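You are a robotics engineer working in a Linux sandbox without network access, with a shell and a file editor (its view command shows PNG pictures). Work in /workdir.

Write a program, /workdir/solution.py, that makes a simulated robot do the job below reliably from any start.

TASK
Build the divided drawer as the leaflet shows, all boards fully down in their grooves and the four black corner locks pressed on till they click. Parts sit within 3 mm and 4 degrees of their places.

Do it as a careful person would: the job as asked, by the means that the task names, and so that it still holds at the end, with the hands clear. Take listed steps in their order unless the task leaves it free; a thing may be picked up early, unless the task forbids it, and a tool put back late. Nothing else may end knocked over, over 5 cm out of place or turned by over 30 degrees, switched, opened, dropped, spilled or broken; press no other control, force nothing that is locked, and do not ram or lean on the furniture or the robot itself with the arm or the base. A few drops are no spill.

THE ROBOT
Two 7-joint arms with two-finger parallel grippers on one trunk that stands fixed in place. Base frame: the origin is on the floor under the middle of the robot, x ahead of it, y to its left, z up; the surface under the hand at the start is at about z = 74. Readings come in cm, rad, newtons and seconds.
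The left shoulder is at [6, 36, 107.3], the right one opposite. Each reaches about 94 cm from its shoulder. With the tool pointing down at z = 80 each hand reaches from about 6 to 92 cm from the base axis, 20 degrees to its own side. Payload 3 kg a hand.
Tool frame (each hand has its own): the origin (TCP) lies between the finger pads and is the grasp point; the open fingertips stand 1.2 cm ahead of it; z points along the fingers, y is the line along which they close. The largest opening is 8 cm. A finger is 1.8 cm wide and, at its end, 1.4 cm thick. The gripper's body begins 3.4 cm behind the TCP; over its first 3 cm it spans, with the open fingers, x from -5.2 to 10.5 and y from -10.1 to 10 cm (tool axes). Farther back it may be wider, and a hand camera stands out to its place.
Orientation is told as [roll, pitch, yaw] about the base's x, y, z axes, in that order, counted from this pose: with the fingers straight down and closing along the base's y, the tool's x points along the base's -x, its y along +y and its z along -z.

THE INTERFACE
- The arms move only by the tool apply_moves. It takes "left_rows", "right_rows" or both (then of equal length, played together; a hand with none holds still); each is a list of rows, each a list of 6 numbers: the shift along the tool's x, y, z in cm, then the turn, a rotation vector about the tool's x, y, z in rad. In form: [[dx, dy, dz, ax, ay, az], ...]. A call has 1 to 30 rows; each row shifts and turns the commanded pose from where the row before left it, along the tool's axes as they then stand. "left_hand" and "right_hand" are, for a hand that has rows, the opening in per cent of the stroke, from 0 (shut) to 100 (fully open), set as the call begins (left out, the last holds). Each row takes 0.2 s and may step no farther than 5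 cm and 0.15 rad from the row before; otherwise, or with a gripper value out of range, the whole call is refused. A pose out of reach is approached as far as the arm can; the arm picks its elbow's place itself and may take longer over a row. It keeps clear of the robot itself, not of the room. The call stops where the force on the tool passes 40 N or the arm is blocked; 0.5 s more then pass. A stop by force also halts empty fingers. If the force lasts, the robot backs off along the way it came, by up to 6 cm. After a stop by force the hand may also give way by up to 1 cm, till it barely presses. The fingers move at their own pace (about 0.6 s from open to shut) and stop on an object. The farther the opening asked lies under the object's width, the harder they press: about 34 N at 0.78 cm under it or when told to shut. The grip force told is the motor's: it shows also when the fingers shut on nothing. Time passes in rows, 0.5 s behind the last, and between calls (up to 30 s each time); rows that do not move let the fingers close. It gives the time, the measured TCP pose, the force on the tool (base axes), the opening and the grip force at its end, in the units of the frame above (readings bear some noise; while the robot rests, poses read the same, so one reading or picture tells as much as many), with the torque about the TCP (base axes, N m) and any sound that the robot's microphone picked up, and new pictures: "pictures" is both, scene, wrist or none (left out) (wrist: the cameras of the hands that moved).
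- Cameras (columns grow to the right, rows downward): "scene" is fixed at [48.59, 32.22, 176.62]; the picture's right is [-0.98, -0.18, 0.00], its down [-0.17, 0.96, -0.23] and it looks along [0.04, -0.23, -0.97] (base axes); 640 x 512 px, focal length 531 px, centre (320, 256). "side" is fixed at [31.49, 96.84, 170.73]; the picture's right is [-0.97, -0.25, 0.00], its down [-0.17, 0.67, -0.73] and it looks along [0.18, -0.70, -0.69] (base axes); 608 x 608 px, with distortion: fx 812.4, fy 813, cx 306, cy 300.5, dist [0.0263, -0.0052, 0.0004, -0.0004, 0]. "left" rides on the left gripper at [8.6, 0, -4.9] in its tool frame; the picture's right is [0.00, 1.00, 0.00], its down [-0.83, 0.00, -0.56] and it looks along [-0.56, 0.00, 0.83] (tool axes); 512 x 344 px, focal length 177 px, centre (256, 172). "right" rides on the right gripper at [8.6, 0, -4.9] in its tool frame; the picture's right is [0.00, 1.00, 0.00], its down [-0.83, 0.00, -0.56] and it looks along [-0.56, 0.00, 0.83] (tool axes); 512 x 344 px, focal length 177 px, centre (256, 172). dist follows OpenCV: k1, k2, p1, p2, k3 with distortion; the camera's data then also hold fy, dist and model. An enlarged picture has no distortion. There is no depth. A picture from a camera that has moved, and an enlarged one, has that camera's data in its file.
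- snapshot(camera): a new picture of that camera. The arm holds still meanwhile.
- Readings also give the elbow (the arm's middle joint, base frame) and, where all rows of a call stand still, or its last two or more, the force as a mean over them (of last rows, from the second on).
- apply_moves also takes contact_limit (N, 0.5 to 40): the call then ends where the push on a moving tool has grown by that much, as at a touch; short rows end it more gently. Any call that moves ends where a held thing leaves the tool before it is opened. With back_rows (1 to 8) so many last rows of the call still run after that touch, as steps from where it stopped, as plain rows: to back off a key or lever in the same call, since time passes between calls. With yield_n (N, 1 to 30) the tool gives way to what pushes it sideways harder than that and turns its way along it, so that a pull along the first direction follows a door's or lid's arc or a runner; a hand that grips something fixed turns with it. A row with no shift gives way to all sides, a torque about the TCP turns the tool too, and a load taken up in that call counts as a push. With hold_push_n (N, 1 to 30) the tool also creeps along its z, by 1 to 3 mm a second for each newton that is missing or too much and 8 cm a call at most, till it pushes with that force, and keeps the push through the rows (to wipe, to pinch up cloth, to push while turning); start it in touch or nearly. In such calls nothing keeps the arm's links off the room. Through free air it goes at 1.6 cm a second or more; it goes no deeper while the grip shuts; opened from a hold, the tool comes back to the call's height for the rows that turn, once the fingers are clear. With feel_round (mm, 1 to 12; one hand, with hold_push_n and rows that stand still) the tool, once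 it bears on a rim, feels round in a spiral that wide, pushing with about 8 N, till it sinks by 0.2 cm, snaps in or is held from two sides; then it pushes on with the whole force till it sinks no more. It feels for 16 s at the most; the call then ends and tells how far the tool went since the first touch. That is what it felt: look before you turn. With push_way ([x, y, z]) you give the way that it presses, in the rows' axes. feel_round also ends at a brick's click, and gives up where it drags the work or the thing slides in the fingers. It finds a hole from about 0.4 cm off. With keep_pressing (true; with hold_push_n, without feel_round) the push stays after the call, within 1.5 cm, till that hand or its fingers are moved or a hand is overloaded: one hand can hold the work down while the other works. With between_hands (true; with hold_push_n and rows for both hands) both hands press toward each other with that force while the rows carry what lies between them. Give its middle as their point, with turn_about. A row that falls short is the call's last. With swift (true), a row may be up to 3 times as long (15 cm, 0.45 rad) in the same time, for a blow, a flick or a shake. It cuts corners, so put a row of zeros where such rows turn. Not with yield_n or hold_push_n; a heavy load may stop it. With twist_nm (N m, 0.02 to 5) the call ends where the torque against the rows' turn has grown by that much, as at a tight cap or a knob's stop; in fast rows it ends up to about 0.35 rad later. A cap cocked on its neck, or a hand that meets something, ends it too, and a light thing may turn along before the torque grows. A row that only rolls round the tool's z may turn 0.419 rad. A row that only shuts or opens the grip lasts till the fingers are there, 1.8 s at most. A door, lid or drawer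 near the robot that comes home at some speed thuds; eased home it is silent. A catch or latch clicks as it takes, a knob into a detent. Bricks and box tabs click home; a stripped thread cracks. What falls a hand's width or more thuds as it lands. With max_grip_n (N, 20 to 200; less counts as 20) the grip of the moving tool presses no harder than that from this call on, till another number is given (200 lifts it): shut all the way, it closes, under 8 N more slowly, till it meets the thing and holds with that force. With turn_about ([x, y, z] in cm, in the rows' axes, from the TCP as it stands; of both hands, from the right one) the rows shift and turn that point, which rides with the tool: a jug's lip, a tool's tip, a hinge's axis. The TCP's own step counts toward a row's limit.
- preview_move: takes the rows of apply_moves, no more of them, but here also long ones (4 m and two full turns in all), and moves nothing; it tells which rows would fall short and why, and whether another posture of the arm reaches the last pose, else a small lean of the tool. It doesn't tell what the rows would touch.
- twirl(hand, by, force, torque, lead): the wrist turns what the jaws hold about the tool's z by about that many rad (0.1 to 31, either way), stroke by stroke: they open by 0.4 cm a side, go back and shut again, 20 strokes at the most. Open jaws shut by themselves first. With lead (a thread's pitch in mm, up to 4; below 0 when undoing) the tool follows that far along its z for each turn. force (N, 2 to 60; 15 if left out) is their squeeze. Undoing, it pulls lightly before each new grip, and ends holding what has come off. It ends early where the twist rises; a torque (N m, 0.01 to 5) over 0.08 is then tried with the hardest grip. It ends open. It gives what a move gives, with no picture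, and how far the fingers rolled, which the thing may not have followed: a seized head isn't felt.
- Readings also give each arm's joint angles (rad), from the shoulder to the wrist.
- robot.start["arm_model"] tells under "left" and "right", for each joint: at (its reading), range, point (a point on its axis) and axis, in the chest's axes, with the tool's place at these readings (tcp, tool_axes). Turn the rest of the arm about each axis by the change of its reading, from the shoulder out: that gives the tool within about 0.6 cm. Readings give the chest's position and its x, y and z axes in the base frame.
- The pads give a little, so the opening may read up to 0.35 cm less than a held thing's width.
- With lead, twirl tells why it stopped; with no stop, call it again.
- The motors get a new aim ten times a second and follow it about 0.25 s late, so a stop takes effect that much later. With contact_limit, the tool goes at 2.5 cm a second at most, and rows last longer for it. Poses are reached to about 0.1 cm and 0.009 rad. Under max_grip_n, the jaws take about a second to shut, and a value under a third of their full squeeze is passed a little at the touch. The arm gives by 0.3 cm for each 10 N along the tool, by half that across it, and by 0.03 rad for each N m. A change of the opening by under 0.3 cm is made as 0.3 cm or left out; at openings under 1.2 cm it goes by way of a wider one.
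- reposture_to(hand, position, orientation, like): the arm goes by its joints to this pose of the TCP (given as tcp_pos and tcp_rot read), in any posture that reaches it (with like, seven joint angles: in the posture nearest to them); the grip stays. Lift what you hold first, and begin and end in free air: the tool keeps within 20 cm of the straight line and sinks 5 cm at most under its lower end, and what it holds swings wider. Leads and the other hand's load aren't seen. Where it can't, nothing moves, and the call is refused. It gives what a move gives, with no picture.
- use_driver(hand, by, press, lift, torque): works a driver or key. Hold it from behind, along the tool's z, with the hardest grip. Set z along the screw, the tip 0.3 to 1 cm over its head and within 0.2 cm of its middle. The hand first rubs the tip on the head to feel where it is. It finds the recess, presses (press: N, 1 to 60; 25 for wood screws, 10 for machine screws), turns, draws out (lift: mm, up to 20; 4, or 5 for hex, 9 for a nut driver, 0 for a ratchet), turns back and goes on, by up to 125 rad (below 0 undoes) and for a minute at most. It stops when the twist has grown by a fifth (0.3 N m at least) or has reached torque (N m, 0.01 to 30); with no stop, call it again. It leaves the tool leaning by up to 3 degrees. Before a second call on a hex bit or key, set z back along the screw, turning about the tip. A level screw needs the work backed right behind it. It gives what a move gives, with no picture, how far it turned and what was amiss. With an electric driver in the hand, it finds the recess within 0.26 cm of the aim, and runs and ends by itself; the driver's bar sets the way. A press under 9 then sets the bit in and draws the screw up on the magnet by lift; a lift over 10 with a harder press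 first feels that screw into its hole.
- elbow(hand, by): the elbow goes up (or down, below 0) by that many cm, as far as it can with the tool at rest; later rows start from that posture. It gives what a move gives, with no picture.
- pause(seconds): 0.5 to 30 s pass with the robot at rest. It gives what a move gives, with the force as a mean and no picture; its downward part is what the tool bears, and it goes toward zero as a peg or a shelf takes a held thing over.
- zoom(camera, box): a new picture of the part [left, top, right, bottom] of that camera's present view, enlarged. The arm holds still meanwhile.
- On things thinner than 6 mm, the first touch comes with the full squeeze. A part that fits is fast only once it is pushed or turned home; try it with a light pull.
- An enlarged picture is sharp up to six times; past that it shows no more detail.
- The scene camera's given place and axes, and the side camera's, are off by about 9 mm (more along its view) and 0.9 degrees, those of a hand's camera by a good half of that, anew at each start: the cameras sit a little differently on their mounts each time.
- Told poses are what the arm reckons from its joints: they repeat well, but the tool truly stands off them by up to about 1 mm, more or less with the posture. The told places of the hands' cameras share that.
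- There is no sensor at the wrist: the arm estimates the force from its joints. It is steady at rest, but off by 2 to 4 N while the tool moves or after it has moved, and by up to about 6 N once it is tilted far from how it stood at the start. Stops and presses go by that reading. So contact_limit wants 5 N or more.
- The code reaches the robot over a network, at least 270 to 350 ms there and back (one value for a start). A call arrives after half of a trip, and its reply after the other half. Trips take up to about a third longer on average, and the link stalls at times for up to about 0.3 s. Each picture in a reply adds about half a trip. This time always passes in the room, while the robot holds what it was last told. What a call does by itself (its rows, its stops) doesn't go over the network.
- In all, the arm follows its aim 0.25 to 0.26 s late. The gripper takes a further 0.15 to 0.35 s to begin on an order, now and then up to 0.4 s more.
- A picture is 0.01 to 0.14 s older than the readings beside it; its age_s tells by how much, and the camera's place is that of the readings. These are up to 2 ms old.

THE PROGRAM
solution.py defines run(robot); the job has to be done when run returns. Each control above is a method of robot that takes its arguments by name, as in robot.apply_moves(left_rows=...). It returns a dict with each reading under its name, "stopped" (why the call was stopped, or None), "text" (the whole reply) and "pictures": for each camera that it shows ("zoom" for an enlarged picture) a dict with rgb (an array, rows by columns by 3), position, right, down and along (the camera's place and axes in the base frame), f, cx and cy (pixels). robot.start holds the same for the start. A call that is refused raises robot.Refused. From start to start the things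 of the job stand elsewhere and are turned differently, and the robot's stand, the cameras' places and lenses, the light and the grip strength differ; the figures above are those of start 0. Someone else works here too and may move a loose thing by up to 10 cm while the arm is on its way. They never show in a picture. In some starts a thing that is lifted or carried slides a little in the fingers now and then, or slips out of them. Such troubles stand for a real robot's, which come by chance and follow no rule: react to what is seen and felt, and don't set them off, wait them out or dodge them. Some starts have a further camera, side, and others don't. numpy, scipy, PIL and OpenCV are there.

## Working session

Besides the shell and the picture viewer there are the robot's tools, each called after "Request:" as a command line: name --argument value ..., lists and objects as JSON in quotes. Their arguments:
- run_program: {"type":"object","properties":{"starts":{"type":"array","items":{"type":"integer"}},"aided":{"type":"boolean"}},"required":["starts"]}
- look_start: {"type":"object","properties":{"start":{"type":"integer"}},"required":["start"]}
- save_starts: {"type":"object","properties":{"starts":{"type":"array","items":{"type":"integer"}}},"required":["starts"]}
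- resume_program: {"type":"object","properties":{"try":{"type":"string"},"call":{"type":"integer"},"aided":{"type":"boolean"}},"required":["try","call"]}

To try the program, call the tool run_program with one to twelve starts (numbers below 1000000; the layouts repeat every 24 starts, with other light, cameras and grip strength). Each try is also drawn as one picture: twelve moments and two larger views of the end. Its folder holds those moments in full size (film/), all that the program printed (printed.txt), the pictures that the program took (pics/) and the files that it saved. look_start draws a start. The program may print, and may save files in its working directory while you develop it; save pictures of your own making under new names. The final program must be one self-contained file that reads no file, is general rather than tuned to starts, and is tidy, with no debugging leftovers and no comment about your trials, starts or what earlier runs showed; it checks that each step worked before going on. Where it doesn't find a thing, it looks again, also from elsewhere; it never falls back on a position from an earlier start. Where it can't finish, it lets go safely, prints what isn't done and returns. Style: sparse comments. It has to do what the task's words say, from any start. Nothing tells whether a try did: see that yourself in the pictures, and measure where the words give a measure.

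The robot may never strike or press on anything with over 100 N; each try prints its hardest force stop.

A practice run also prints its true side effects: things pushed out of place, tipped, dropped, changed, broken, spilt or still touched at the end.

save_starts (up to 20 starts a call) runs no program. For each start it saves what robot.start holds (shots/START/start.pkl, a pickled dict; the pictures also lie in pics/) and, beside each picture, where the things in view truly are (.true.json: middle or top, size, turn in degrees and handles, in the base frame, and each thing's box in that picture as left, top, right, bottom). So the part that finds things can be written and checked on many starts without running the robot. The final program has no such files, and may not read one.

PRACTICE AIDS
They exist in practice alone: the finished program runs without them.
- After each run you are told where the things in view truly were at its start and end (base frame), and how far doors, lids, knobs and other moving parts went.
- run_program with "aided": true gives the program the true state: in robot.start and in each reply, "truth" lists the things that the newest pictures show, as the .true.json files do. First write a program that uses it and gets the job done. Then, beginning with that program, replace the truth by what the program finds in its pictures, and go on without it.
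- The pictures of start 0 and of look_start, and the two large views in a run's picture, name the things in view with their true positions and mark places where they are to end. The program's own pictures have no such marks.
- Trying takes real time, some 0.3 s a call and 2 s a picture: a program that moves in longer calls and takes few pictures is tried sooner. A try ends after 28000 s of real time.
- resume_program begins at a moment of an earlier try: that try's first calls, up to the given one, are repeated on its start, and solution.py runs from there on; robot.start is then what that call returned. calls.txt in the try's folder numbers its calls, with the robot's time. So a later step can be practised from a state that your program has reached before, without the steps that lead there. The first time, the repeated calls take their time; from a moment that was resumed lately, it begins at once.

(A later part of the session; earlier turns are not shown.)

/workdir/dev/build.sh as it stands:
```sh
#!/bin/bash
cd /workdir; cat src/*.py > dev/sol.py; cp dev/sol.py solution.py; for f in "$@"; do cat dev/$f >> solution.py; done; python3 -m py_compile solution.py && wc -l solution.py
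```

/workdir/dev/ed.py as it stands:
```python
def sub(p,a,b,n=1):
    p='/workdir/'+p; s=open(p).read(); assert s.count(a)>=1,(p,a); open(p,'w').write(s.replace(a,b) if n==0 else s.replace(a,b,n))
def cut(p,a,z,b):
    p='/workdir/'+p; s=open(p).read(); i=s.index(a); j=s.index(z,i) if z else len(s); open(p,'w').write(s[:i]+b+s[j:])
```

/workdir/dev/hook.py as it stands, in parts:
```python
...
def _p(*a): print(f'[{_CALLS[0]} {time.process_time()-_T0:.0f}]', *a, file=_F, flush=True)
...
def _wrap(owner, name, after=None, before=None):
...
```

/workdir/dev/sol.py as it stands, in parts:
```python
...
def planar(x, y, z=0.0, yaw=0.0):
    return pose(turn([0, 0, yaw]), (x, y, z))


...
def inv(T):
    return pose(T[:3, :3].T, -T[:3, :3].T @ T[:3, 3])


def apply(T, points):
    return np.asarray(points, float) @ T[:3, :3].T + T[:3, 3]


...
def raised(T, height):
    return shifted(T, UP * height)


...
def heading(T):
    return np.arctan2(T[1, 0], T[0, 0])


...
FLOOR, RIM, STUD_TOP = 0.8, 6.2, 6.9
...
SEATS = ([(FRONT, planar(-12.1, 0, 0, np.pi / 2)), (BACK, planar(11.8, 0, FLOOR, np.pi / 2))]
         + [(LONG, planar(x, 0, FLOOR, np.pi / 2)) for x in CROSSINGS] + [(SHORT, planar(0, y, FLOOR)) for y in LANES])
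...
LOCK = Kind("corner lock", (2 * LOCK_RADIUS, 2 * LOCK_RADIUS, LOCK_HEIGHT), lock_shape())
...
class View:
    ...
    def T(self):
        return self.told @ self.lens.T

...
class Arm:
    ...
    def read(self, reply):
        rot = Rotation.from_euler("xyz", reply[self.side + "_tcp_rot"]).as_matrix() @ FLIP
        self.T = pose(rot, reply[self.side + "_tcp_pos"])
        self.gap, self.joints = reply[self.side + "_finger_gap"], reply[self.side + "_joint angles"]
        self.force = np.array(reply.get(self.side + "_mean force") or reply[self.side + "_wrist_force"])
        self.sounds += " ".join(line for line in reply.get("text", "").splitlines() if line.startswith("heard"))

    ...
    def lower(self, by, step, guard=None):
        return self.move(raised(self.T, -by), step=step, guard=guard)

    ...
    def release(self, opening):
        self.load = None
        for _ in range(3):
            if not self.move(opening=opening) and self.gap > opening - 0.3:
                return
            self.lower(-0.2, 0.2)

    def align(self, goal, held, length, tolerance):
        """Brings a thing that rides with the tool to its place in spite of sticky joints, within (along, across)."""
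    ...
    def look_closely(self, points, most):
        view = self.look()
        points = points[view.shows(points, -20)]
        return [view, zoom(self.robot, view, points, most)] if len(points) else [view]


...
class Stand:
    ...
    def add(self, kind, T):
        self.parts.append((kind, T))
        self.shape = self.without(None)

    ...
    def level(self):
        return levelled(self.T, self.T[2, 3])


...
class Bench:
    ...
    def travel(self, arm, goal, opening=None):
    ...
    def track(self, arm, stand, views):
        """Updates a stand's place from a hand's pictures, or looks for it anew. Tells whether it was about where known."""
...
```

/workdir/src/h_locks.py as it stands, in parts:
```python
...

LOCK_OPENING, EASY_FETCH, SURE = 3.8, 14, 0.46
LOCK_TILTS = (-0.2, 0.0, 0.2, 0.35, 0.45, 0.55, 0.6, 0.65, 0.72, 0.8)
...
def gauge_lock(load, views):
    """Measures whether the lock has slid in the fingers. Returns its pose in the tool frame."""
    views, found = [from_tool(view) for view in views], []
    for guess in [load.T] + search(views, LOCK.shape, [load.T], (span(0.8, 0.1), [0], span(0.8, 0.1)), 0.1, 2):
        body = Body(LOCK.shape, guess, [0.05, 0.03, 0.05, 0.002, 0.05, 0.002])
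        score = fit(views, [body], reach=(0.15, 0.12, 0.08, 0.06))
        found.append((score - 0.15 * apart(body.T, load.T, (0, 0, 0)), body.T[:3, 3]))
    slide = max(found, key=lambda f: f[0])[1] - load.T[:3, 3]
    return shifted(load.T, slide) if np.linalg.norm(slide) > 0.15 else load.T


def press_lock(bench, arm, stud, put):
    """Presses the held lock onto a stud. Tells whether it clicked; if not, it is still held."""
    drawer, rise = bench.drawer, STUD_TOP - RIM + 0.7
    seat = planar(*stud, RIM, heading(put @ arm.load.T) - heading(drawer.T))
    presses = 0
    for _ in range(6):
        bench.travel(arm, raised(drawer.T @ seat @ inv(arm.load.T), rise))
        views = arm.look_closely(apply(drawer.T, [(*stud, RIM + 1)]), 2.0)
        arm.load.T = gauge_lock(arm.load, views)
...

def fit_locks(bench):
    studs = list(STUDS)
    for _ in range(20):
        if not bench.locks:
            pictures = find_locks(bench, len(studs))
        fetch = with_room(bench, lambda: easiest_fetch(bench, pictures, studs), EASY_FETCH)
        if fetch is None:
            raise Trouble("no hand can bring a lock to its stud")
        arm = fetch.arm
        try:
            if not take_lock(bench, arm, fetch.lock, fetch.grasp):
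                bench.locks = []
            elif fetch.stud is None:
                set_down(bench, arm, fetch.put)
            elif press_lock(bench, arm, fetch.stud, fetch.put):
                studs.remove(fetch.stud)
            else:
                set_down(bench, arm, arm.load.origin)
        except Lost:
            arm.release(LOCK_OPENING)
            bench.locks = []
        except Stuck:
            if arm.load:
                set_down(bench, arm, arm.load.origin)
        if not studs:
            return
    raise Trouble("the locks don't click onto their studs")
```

View /workdir/runs/025_start6/film.png

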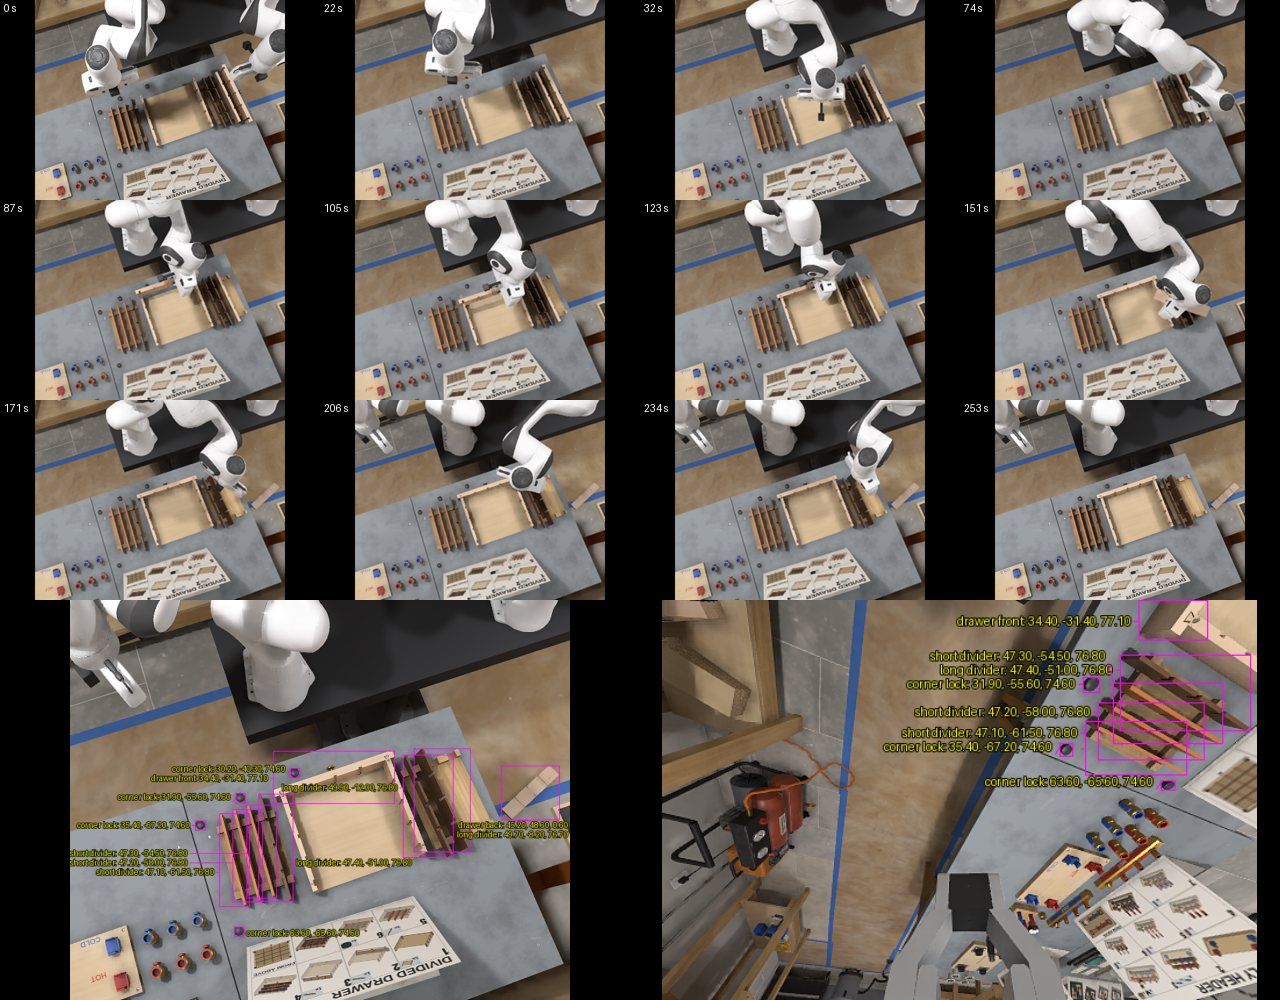

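```bash
cd /workdir; grep -n -E "gauge_lock|press_lock|take_lock|LOST|  ! " runs/021_start*/trace.txt | grep -E "gauge_lock" | sed -E 's/runs.021_//; s/trace.txt:[0-9]+:\[[0-9]+ [0-9]+\]//' | grep -v "\[ *-\?0\. *-\?0\. *-\?0\. *\]" ; grep -c gauge_lock runs/021_start*/trace.txt | tr '\n' ' '; grep -n -B9 -A12 "69 N" runs/021_start4/trace.txt | cut -c1-220
```

```text
start4/ gauge_lock [ 0.187  0.007 -0.166] 0.44
runs/021_start1/trace.txt:0 runs/021_start10/trace.txt:4 runs/021_start11/trace.txt:4 runs/021_start13/trace.txt:0 runs/021_start14/trace.txt:0 runs/021_start15/trace.txt:0 runs/021_start17/trace.txt:3 runs/021_start22/trace.txt:4 runs/021_start4/trace.txt:3 runs/021_start6/trace.txt:0 runs/021_start8/trace.txt:4 runs/021_start9/trace.txt:4 164-[202 74] pic 36 track
165-[205 74] align 0.67 22/1,1 5/3,3 7/-2,-2 1/-3,-3 slack 20.2
166-[206 74] guarded -1.6 went [ 0.    0.   -0.87] z 82.49 F [1.6 0.  2.1] gap 2.07 STOP
167-[207 74] guarded -0.25 went [0.01 0.   0.  ] z 82.49 F [1.29 0.5  7.83] gap 2.07 
168-[208 74] guarded -0.25 went [ 0.   -0.01  0.  ] z 82.49 F [-0.05  1.   12.53] gap 2.07 
169-[209 74] guarded -0.25 went [0.01 0.   0.  ] z 82.49 F [-1.91  1.49 17.07] gap 2.07 
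170-[210 74] guarded -0.25 went [ 0.01  0.   -0.01] z 82.48 F [-4.61  2.21 23.71] gap 2.07 
171-[211 74] guarded -0.25 went [ 0.07  0.   -0.04] z 82.44 F [-6.08  2.69 28.06] gap 2.04 
172-[212 74] guarded -0.25 went [ 0.05  0.   -0.04] z 82.4 F [-5.12  2.96 31.4 ] gap 2.04 
173:[213 74]   ! apply_moves stopped in row 4 (right hand): the force on the tool passed its limit at 69 N (the readings are from after the stop); the commanded pose is now the measured one ['heard: snap'] {'right_wrist_
174-[213 74] guarded -0.25 went [ 0.02  0.13 -0.82] z 81.58 F [-4.28  2.83 30.98] gap 2.02 STOP
175-[216 74] press_lock True
176-[216 82] PLAN lock right (65.20,-49.18,74.00,0.00) grasp (65.35,-49.15,75.53,-168.00) tilt 0.2 stud (-10.8, 13.8) (36.91,-27.35,81.71,-90.00) slack 15.1 5.1 cost 0.5
177-[219 82] fit_lock [ 65.199 -49.18   74.003] 0.55 (65.17,-49.12,73.99,-0.00)
178-[219 82] pic 37 lock
179-[221 82] align 0.41 8/-7,-7 -2/4,4 slack 15.6
180-[222 82] guarded -2.18 went [ 0.05  0.   -2.23] z 75.47 F [ 0.9  -0.51  1.87] gap 3.84 
181-[224 82] take_lock True 2.1
182-[227 82] gauge_lock [0. 0. 0.] 0.39
183-[227 83] track drawer True [-0.085 -0.242  0.018  0.004  0.001 -0.004] 1.0
184-[227 83] pic 38 track
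185-[228 83] align 0.74 34/-14,-14 -1/-4,-4 slack 4.8
```

```bash
cd /workdir; cat > dev/lockoff.py <<'EOF'

# ======================= deliberate offsets of the lock
import random
SEATS[:] = SEATS[:1]
_RND = random.Random(3); _OFF = {}
def gauge_lock(load, views):
    if load not in _OFF:
        a, r = _RND.uniform(0, 6.28), (0.15, 0.25, 0.35, 0.5)[len(_OFF) % 4]; _OFF[load] = 1; _p('OFFSET', r, round(a, 1))
        return load.T @ planar(r * np.cos(a), r * np.sin(a))
    return load.T
_wrap(Arm, 'move', lambda r, p, s, *a, **k: 'feel_round' in k and _p('feel', r, [l for l in _LAST[0]['text'].splitlines() if 'felt' in l or 'feel' in l or 'heard' in l or 'sank' in l]))
EOF
dev/build.sh hook.py lockoff.py
```

```text
2399 solution.py
```

Request:
run_program --starts '[1,12]' --aided true

```text
start 1: the program ran to its end; ended at 562 s after 237 calls; force stops 1, the hardest at 65 N; side effects: none; picture: runs/026_start1/film.png
truly, at the start (base frame, cm): drawer front middle [65.6, 36.4, 77.6], turned -180.0 degrees; drawer back middle [65.6, 30.8, 77.2], turned -180.0 degrees; long divider middle [65.6, 27.1, 76.8], turned 0.0 degrees; long divider middle [65.6, 23.7, 76.8], turned 0.0 degrees; long divider middle [61.8, -15.5, 76.8], turned -4.0 degrees; short divider middle [61.6, -19.0, 76.8], turned -4.0 degrees; short divider middle [61.4, -22.4, 76.8], turned -4.0 degrees; short divider middle [61.2, -25.9, 76.8], turned -4.0 degrees; corner lock middle [44.5, -23.5, 74.6], turned -20.0 degrees; corner lock middle [74.0, -31.8, 74.6], turned 89.0 degrees; corner lock middle [80.9, -17.5, 74.6], turned -122.0 degrees; corner lock middle [84.9, -11.0, 74.6], turned 97.0 degrees; narrow board holder middle [61.5, -20.7, 74.9], turned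 -94.0 degrees; blue valve middle [73.0, -38.5, 76.7], turned -90.0 degrees; drawer base middle [63.3, 3.6, 77.4], turned -90.0 degrees; wide board holder middle [65.6, 29.6, 74.9], turned -90.0 degrees
truly, at the end (base frame, cm): drawer front middle [49.6, 3.8, 77.1], turned -90.0 degrees; drawer back middle [65.6, 30.8, 77.2], turned -180.0 degrees; long divider middle [65.6, 27.1, 76.8], turned 0.0 degrees; long divider middle [65.6, 23.7, 76.8], turned 0.0 degrees; long divider middle [60.9, -13.1, 76.7], turned 3.0 degrees; short divider middle [61.3, -17.6, 76.7], turned 3.0 degrees; short divider middle [62.1, -31.1, 77.3], turned -40.0 degrees; short divider middle [61.4, -24.1, 76.8], turned 4.0 degrees; corner lock middle [74.7, 17.6, 80.9], turned 135.0 degrees; corner lock middle [51.8, -10.0, 80.9], turned 162.0 degrees; corner lock middle [52.1, 17.6, 80.9], turned -31.0 degrees; corner lock middle [74.4, -10.4, 80.9], turned -161.0 degrees
truly, parts that move: jack crank turns from 0 (shut) to 5400 (open) degrees: -0 at the start, -0 to -0 on the way, -0 at the end

start 12: the program ran to its end; ended at 598 s after 226 calls; force stops 3, the hardest at 42 N; side effects: none; picture: runs/026_start12/film.png
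truly, at the start (base frame, cm): drawer front middle [73.2, 35.9, 77.6], turned 178.0 degrees; drawer back middle [73.0, 30.2, 77.2], turned 178.0 degrees; long divider middle [72.9, 26.5, 76.8], turned -2.0 degrees; long divider middle [72.8, 23.1, 76.8], turned -2.0 degrees; long divider middle [69.3, -18.5, 76.8], turned 6.0 degrees; short divider middle [69.7, -22.0, 76.8], turned 6.0 degrees; short divider middle [70.1, -25.5, 76.8], turned 6.0 degrees; short divider middle [70.5, -29.0, 76.8], turned 6.0 degrees; corner lock middle [56.7, -4.2, 74.6], turned -129.0 degrees; corner lock middle [54.2, -24.6, 74.6], turned -76.0 degrees; corner lock middle [55.1, -10.5, 74.6], turned -130.0 degrees; corner lock middle [87.6, -28.9, 74.6], turned 125.0 degrees; narrow board holder middle [69.9, -23.8, 74.9], turned -84.0 degrees; wide board holder middle [73.0, 29.0, 74.9], turned -92.0 degrees; blue valve middle [83.0, -38.5, 76.7], turned -90.0 degrees; blue valve middle [83.0, -44.5, 76.7], turned -90.0 degrees
truly, at the end (base frame, cm): drawer front middle [59.7, 4.3, 77.1], turned -89.0 degrees; drawer back middle [73.0, 30.2, 77.2], turned 178.0 degrees; long divider middle [72.9, 26.5, 76.8], turned -2.0 degrees; long divider middle [72.8, 23.1, 76.8], turned -2.0 degrees; long divider middle [69.3, -18.5, 76.8], turned 6.0 degrees; short divider middle [69.7, -22.0, 76.8], turned 6.0 degrees; short divider middle [70.1, -25.5, 76.8], turned 6.0 degrees; short divider middle [70.5, -29.0, 76.8], turned 6.0 degrees; corner lock middle [85.0, -9.0, 80.9], turned -97.0 degrees; corner lock middle [84.3, 19.0, 80.9], turned -90.0 degrees; corner lock middle [61.7, 18.1, 80.9], turned -85.0 degrees; corner lock middle [62.4, -9.5, 80.9], turned -118.0 degrees
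```

```bash
cd /workdir; for s in 1 12; do grep -E "OFFSET|feel|guarded|  ! |press_lock|take_lock|PLAN lock|slid" runs/026_start$s/trace.txt | sed -n '/PLAN lock/,$p' | sed -E 's/^\[([0-9]+) [0-9]+\]/\1/; s/ +/ /g; s/the force on the tool passed its limit//; s/\(the readings.*one//' | cut -c1-210 | head -64; done
```

```text
69 PLAN lock right (84.77,-11.14,74.00,0.00) grasp (84.37,-11.31,75.64,24.00) tilt 0.45 stud (11.8, -14.05) (74.21,-11.30,81.86,126.00) slack 4.3 4.8 cost 2.9
87 guarded -2.21 went [ 0.03 -0.07 -2.28] z 75.59 F [-0.2 -1.1 1.76] gap 3.78 
89 take_lock True 2.06
93 OFFSET 0.15 1.5
96 guarded -1.6 went [ 0.03 0.04 -1.18] z 82.01 F [-0.1 0.9 2.5] gap 2.06 STOP
97 guarded -0.25 went [ 0.02 0.02 -0.03] z 81.98 F [-2.1 0.32 7.04] gap 2.06 
98 guarded -0.25 went [ 0.01 0.01 -0.01] z 81.97 F [-4.05 -0.29 10.99] gap 2.06 
99 guarded -0.25 went [ 0.01 0.01 -0.02] z 81.95 F [-5.81 -0.73 14.63] gap 2.06 
100 ! apply_moves None ['heard: snap'] {'right_wrist_force': [-7.4, -1.5, 18.0]}
100 guarded -0.25 went [ 0.02 -0.05 -0.11] z 81.84 F [-7.76 -1.57 18.33] gap 2.06 
103 press_lock True
103 PLAN lock left (44.34,-23.54,74.00,0.00) grasp (44.34,-23.54,75.37,12.00) tilt 0.0 stud (11.8, 14.05) (74.45,17.50,81.59,168.00) slack 8.9 9.6 cost 4.6
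112 guarded -2.22 went [ 0.01 -0.02 -2.22] z 75.39 F [ 1.9 1.1 -1.7] gap 3.81 
114 take_lock True 2.06
117 OFFSET 0.25 3.4
119 guarded -1.6 went [-0.01 -0.01 -1.11] z 81.79 F [ 0.3 0.6 -1.9] gap 2.06 STOP
120 guarded -0.25 went [ 0.03 -0.01 -0.02] z 81.77 F [-1.95 1.19 2.99] gap 2.06 
121 guarded -0.25 went [ 0. 0. -0.01] z 81.76 F [-4.22 1.82 7. ] gap 2.06 
122 guarded -0.25 went [ 0.01 0. -0.01] z 81.75 F [-5.94 2.33 10.57] gap 2.06 
123 ! apply_moves None ['heard: snap'] {'left_wrist_force': [-7.2, 1.8, 13.0]}
123 guarded -0.25 went [ 0.02 -0.04 -0.09] z 81.66 F [-7.26 1.89 13.04] gap 2.06 
126 press_lock True
126 PLAN lock right (80.73,-17.58,74.00,0.00) grasp (80.73,-17.58,75.37,180.00) tilt 0.0 stud (-10.8, 13.8) (51.69,17.32,81.58,-90.00) slack 2.8 10.3 cost 3.6
134 guarded -2.21 went [ 0.01 -0.04 -2.19] z 75.4 F [ 1.22 -0.61 2.08] gap 3.74 
136 take_lock True 2.06
139 OFFSET 0.35 2.3
141 guarded -1.6 went [ 0. -0.02 -1.32] z 81.8 F [ 1.1 -0.5 1.3] gap 2.06 STOP
142 guarded -0.25 went [ 0.02 0. -0.02] z 81.78 F [-0.34 -2.64 6.27] gap 2.06 
143 guarded -0.25 went [ 0. 0. -0.01] z 81.77 F [-1.69 -4.24 10.11] gap 2.06 
144 guarded -0.25 went [ 0.01 0.01 -0.01] z 81.76 F [-2.86 -5.71 13.89] gap 2.06 
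145 ! apply_moves None ['heard: snap'] {'right_wrist_force': [-4.5, -7.1, 17.7]}
145 guarded -0.25 went [ 0.01 -0.02 -0.09] z 81.67 F [-4.56 -7.27 17.63] gap 2.06 
148 press_lock True
148 PLAN lock right (50.64,-24.80,74.00,0.00) grasp (49.84,-24.88,75.67,6.00) tilt 0.72 stud (-10.8, -13.8) (50.86,-10.46,81.94,-0.00) slack 8.2 13.7 cost 9.1
152 guarded -2.25 went [ 0.04 0. -2.27] z 75.65 F [-1.61 0.62 2.9 ] gap 3.78 
155 take_lock False 3.78
161 PLAN lock right (73.80,-31.87,74.00,0.00) grasp (74.11,-31.90,75.61,174.00) tilt 0.35 stud (-10.8, -13.8) (51.35,-10.42,81.88,-6.00) slack 4.3 13.9 cost 4.2
168 guarded -2.15 went [ 0.2 -0.08 -1.73] z 76.03 F [ 2.82 -0.69 8.11] gap 3.78 STOP
169 take_lock False 3.78
175 PLAN lock right (83.56,-32.03,74.00,0.00) grasp (83.38,-31.64,75.64,-66.00) tilt 0.45 stud (-10.8, -13.8) (51.23,-10.41,81.92,-6.00) slack 4.4 14.2 cost 1.4
183 guarded -2.25 went [ 0.07 -0.05 -2.26] z 75.64 F [-0.74 0.32 2.1 ] gap 3.78 
185 take_lock True 2.06
188 OFFSET 0.5 3.8
191 guarded -1.6 went [ 0.05 -0.02 -0.85] z 82.53 F [-0.8 0.9 3.6] gap 2.06 STOP
192 ! apply_moves stopped in row 1 (right hand): it sank and bears again, or is held from two sides; the commanded pose is now the measured one [] {'right_wrist_force': [-0.6, 0.9, 2.9]}
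192 guarded () went [-0.44 0.42 -0.7 ] z 81.83 F [-2.41 -0.66 10.89] gap 2.03 STOP
192 feel stopped in row 1 (right hand): it sank and bears again, or is held from two sides; the commanded pose is now the measured one ['stopped in row 1 (right hand): it sank and bears again, or is held from t
193 guarded -0.25 went [-0.01 -0.01 -0.01] z 81.82 F [-1.66 -0.35 6.45] gap 2.03 
194 guarded -0.25 went [ 0. -0.01 0. ] z 81.82 F [-2.77 -1.8 13.84] gap 2.03 
195 guarded -0.25 went [0. 0. 0.] z 81.82 F [-3.52 -2.7 18.7 ] gap 2.03 
196 guarded -0.25 went [ 0. 0. -0.01] z 81.81 F [-4.86 -4.1 25.88] gap 2.03 
197 guarded -0.25 went [-0.01 0. 0. ] z 81.81 F [-5.72 -5.05 30.66] gap 2.03 
198 guarded -0.25 went [ 0. 0. -0.01] z 81.8 F [-6.94 -6.54 37.96] gap 2.03 
205 guarded -1.6 went [-0.03 0.04 -1.34] z 82.02 F [-0.7 0.3 2.9] gap 2.03 STOP
206 guarded -0.25 went [0.01 0. 0.01] z 82.03 F [-1.44 -0.55 7.72] gap 2.03 
207 guarded -0.25 went [ 0. 0. -0.01] z 82.02 F [-2.89 -2.12 14.98] gap 2.03 
208 guarded -0.25 went [-0.01 0.01 0. ] z 82.02 F [-3.69 -3.06 19.76] gap 2.03 
209 guarded -0.25 went [ 0. 0. -0.01] z 82.01 F [-5.07 -4.47 26.67] gap 2.03 
210 guarded -0.25 went [-0.1 -0.01 -0.2 ] z 81.81 F [-6.4 -4.99 29.4 ] gap 2.06 
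211 guarded -0.25 went [ 0. 0.01 -0.01] z 81.8 F [-7.92 -6.17 33.41] gap 2.06 
212 ! apply_moves stopped in row 4 (right hand):  at 65 N  [] {'right_wrist_force': [-1.7, 1.4, 3.9]}
212 guarded -0.25 went [ 0.06 -0.04 -0.11] z 81.69 F [-6.01 -5.33 33.93] gap 2.06 STOP
214 press_lock False
216 guarded -3.0 went [ 0.03 0.01 -2.79] z 75.47 F [-1.27 -0.67 4.59] gap 2.06 
46 PLAN lock right (56.58,-4.18,74.00,0.00) grasp (56.42,-4.18,75.53,-0.00) tilt 0.2 stud (11.8, -14.05) (83.62,-10.70,81.89,30.00) slack 12.7 2.6 cost 6.4
63 guarded -2.21 went [-0.01 0.03 -2.17] z 75.58 F [-0.14 1.79 -0.47] gap 3.78 
65 take_lock True 2.08
68 OFFSET 0.15 1.5
73 guarded -1.6 went [ 0.04 -0.01 -1.36] z 81.9 F [-0.69 -0.64 4.52] gap 2.08 
74 guarded -0.25 went [ 0. 0. -0.01] z 81.89 F [-1.23 1.43 6.55] gap 2.08 
75 guarded -0.25 went [ 0.02 0. -0.01] z 81.88 F [-2.68 0.99 10.67] gap 2.08 
76 guarded -0.25 went [ 0.03 -0.01 0. ] z 81.88 F [-4.69 0.24 13.87] gap 2.08 
77 guarded -0.25 went [-0.01 -0.03 0. ] z 81.88 F [-6.02 -1.45 16.87] gap 2.08 
78 guarded -0.25 went [ 0.05 0.06 -0.14] z 81.74 F [-4.22 -0.17 20.31] gap 2.08 
79 ! apply_moves None ['heard: snap'] {'right_wrist_force': [-5.9, -2.1, 21.7]}
79 guarded -0.25 went [-0.03 -0.04 -0.11] z 81.63 F [-6.01 -2.17 21.84] gap 2.08 
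82 press_lock True
82 PLAN lock left (54.05,-24.60,74.00,0.00) grasp (53.89,-24.62,75.53,-174.00) tilt -0.2 stud (11.8, 14.05) (84.11,17.75,81.79,144.00) slack 4.4 3.8 cost 6.1
91 guarded -2.21 went [-0.01 0.02 -2.23] z 75.52 F [-0.06 -1.31 0.7 ] gap 3.8 
93 take_lock True 2.08
96 OFFSET 0.25 3.4
98 guarded -1.6 went [ 0.04 -0.05 -0.64] z 82.44 F [0.7 0.2 1.6] gap 2.08 STOP
99 ! apply_moves stopped in row 1 (left hand): it sank and bears again, or is held from two sides; the commanded pose is now the measured one [] {'left_wrist_force': [-0.8, -0.6, 2.5]}
99 guarded () went [ 0.29 -0.74 -0.86] z 81.58 F [-0.76 -0.84 8.15] gap 2.06 STOP
99 feel stopped in row 1 (left hand): it sank and bears again, or is held from two sides; the commanded pose is now the measured one ['stopped in row 1 (left hand): it sank and bears again, or is held from two 
100 guarded -0.25 went [ 0.02 0.01 -0.01] z 81.57 F [-1.52 -0.61 3.88] gap 2.06 
101 guarded -0.25 went [0. 0. 0.] z 81.57 F [-1.68 -1.98 8.01] gap 2.06 
102 guarded -0.25 went [0. 0. 0.] z 81.57 F [-3.51 -1.46 11.18] gap 2.06 
103 guarded -0.25 went [ 0. -0.01 0. ] z 81.57 F [-6.25 -0.84 15.88] gap 2.06 
104 guarded -0.25 went [ 0.01 0. -0.01] z 81.56 F [-7.91 -0.49 18.95] gap 2.06 
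105 guarded -0.25 went [ 0.01 -0.01 0. ] z 81.56 F [-10.51 0. 23.56] gap 2.06 
106 guarded -0.25 went [ 0.05 0. -0.01] z 81.55 F [-9.89 -1.68 26.16] gap 2.06 
107 guarded -0.25 went [0.01 0.01 0. ] z 81.55 F [-9.97 -0.95 29.86] gap 2.06 
108 guarded -0.25 went [ 0.02 0.01 -0.01] z 81.54 F [-11.56 -0.78 33.31] gap 2.06 
109 ! apply_moves stopped in row 4 (left hand):  at 41 N  [] {'left_wrist_force': [-1.2, -1.7, 2.8]}
109 guarded -0.25 went [0.11 0.07 0.03] z 81.57 F [-12.07 -1.23 36.7 ] gap 2.06 STOP
116 guarded -1.6 went [ 0.08 -0.03 -1. ] z 82.15 F [-0.7 -0.3 1.6] gap 2.06 STOP
117 guarded () went [-0.45 0.02 -0.53] z 81.62 F [-0.76 -0.59 8.65] gap 2.06 
117 feel None []
118 guarded -0.25 went [ 0.09 0.06 -0.05] z 81.57 F [-0.84 -5.87 10.57] gap 2.06 
119 guarded -0.25 went [0. 0. 0.] z 81.57 F [ 1.13 -6.48 13.29] gap 2.06 
120 guarded -0.25 went [ 0.01 0. -0.01] z 81.56 F [-0.53 -6.24 16.35] gap 2.06 
121 guarded -0.25 went [ 0. 0. -0.01] z 81.55 F [-3.18 -5.87 21.02] gap 2.06 
122 guarded -0.25 went [0.01 0.01 0. ] z 81.55 F [-4.96 -5.68 24.17] gap 2.06 
123 guarded -0.25 went [ 0.05 0.03 -0.02] z 81.53 F [-7.02 -5.18 28.43] gap 2.06 
124 guarded -0.25 went [0. 0. 0.] z 81.53 F [-6.63 -4.92 31.38] gap 2.06 
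125 guarded -0.25 went [ 0.01 0. -0.01] z 81.52 F [-8.4 -4.74 34.57] gap 2.06 
126 guarded -0.25 went [ 0.1 0.1 -0.04] z 81.48 F [-8.77 -3.91 38.33] gap 2.06 
128 press_lock False
130 guarded -3.0 went [ 0.06 -0.06 -2.64] z 75.38 F [-1.4 0. 0.2] gap 2.06 STOP
132 PLAN lock left (53.82,-24.67,74.00,5.48) grasp (53.66,-24.68,75.52,6.00) tilt 0.2 stud (11.8, 14.05) (84.32,18.24,81.75,-18.00) slack 4.4 3.9 cost 5.0
137 guarded -2.25 went [-0.04 -0.02 -2.25] z 75.54 F [-0.42 -0.57 0.98] gap 3.76 
139 take_lock True 2.06
142 OFFSET 0.35 2.3
144 guarded -1.6 went [ 0.1 0. -0.78] z 82.44 F [-0.8 -0.8 0.2] gap 2.06 STOP
145 ! apply_moves stopped in row 1 (left hand): it sank and bears again, or is held from two sides; the commanded pose is now the measured one ['heard: snap'] {'left_wrist_force': [-0.2, -0.6, 1.7]}
145 guarded () went [ 0. -0.3 -0.71] z 81.73 F [-1.36 -0.04 7.54] gap 2.06 STOP
145 feel stopped in row 1 (left hand): it sank and bears again, or is held from two sides; the commanded pose is now the measured one ['heard: snap', 'stopped in row 1 (left hand): it sank and bears again, or i
148 press_lock True
148 PLAN lock left (54.92,-10.54,74.00,0.00) grasp (54.77,-10.51,75.53,-12.00) tilt 0.2 stud (-10.8, 13.8) (61.23,18.13,81.78,24.00) slack 12.5 14.8 cost 4.5
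153 guarded -2.16 went [ 0.01 0.02 -2.11] z 75.59 F [0.34 0.14 0.53] gap 3.76 
155 take_lock True 2.08
158 OFFSET 0.5 3.8
160 guarded -1.6 went [ 0.01 -0.11 -0.8 ] z 82.47 F [-0.4 0.8 -0.9] gap 2.08 STOP
161 guarded () went [-0.43 0.36 -0.59] z 81.88 F [-0.84 -0.35 6.45] gap 2.06 
161 feel None []
162 guarded -0.25 went [ 0.04 0.05 -0.02] z 81.86 F [-2.33 -4.16 9.62] gap 2.06 
163 guarded -0.25 went [ 0.07 0.06 -0.02] z 81.84 F [-2.02 -3. 14.36] gap 2.06 
```

View /workdir/runs/026_start1/film.png

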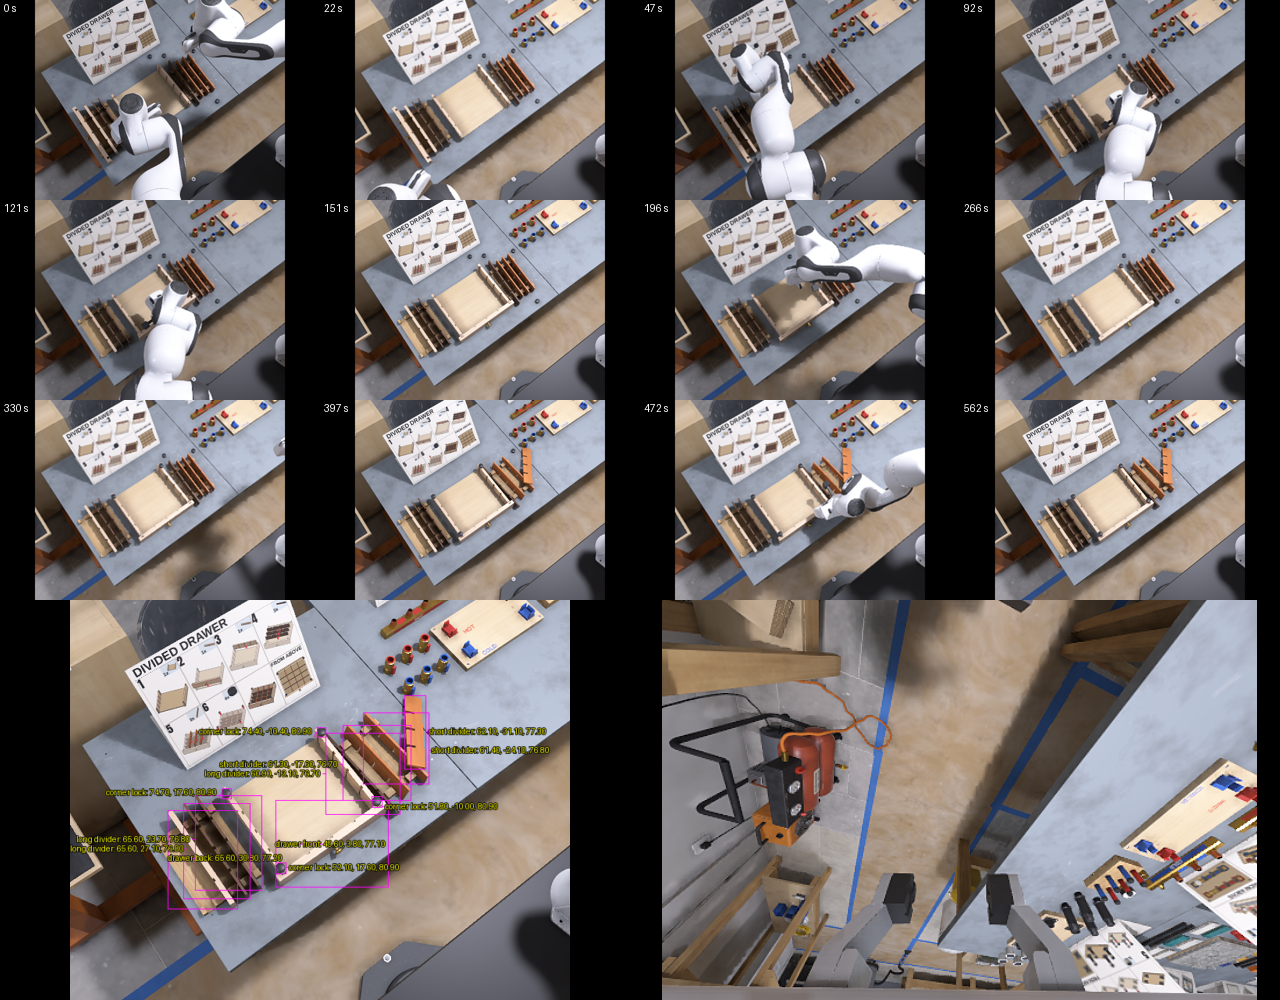

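```bash
cd /workdir; cat > /tmp/e.py <<'EOF'
exec(open('/workdir/dev/ed.py').read())
cut('src/h_locks.py','def press_lock(','def fit_locks(','''def hover_lock(bench, arm, seat):
    """Brings the held lock over its stud and measures both. Returns the tool's pose for the lock on its seat."""
    drawer = bench.drawer
    for _ in range(3):
        bench.travel(arm, raised(drawer.T @ seat @ inv(arm.load.T), LOCK_HOVER))
        views = arm.look_closely(apply(drawer.T @ seat, [(0, 0, 1)]), 2.0)
        arm.load.T = gauge_lock(arm.load, views)
        if bench.track(arm, drawer, views):
            break
    return drawer.level() @ seat @ inv(arm.load.T)


def press_lock(bench, arm, stud, put):
    """Presses the held lock onto a stud. Tells whether it clicked; if not, it is still held."""
    seat, presses = planar(*stud, RIM, heading(put @ arm.load.T) - heading(bench.drawer.T)), 0
    for nudge in ((0, 0), (0, 0), (0.3, 0), (-0.3, 0), (0, 0.3), (0, -0.3)):
        goal = hover_lock(bench, arm, seat @ planar(*nudge))
        arm.align(raised(goal, LOCK_HOVER), arm.load.T, 0, (0.05, 0.05))
        arm.sounds = ""
        arm.lower(LOCK_HOVER + 0.2, 0.25, guard=8)
        if arm.T[2, 3] < goal[2, 3] + 0.45:  # the stud is in the hole
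            presses += 1
            for _ in range(10):
                if "snap" in arm.sounds or arm.force[2] > 32 or arm.lower(0.25, 0.15):
                    break
            arm.lower(-0.03 * max(arm.force[2], 0), 0.3)
        if "snap" in arm.sounds:
            arm.release(LOCK_OPENING)
            arm.lower(-5, 1.5)
            bench.drawer.add(LOCK, planar(*stud, RIM))
            return True
        arm.lower(arm.T[2, 3] - goal[2, 3] - LOCK_HOVER, 0.5)
        if presses == 2:
            break
    return False


''')
sub('src/h_locks.py','LOCK_OPENING, EASY_FETCH, SURE = 3.8, 14, 0.46','LOCK_OPENING, LOCK_HOVER, EASY_FETCH, SURE = 3.8, 1.4, 14, 0.46')
sub('src/h_locks.py','if np.linalg.norm(slide) > 0.15 else load.T','if np.linalg.norm(slide) > 0.3 else load.T')
EOF
python3 /tmp/e.py; dev/build.sh hook.py
```

```text
2392 solution.py
```

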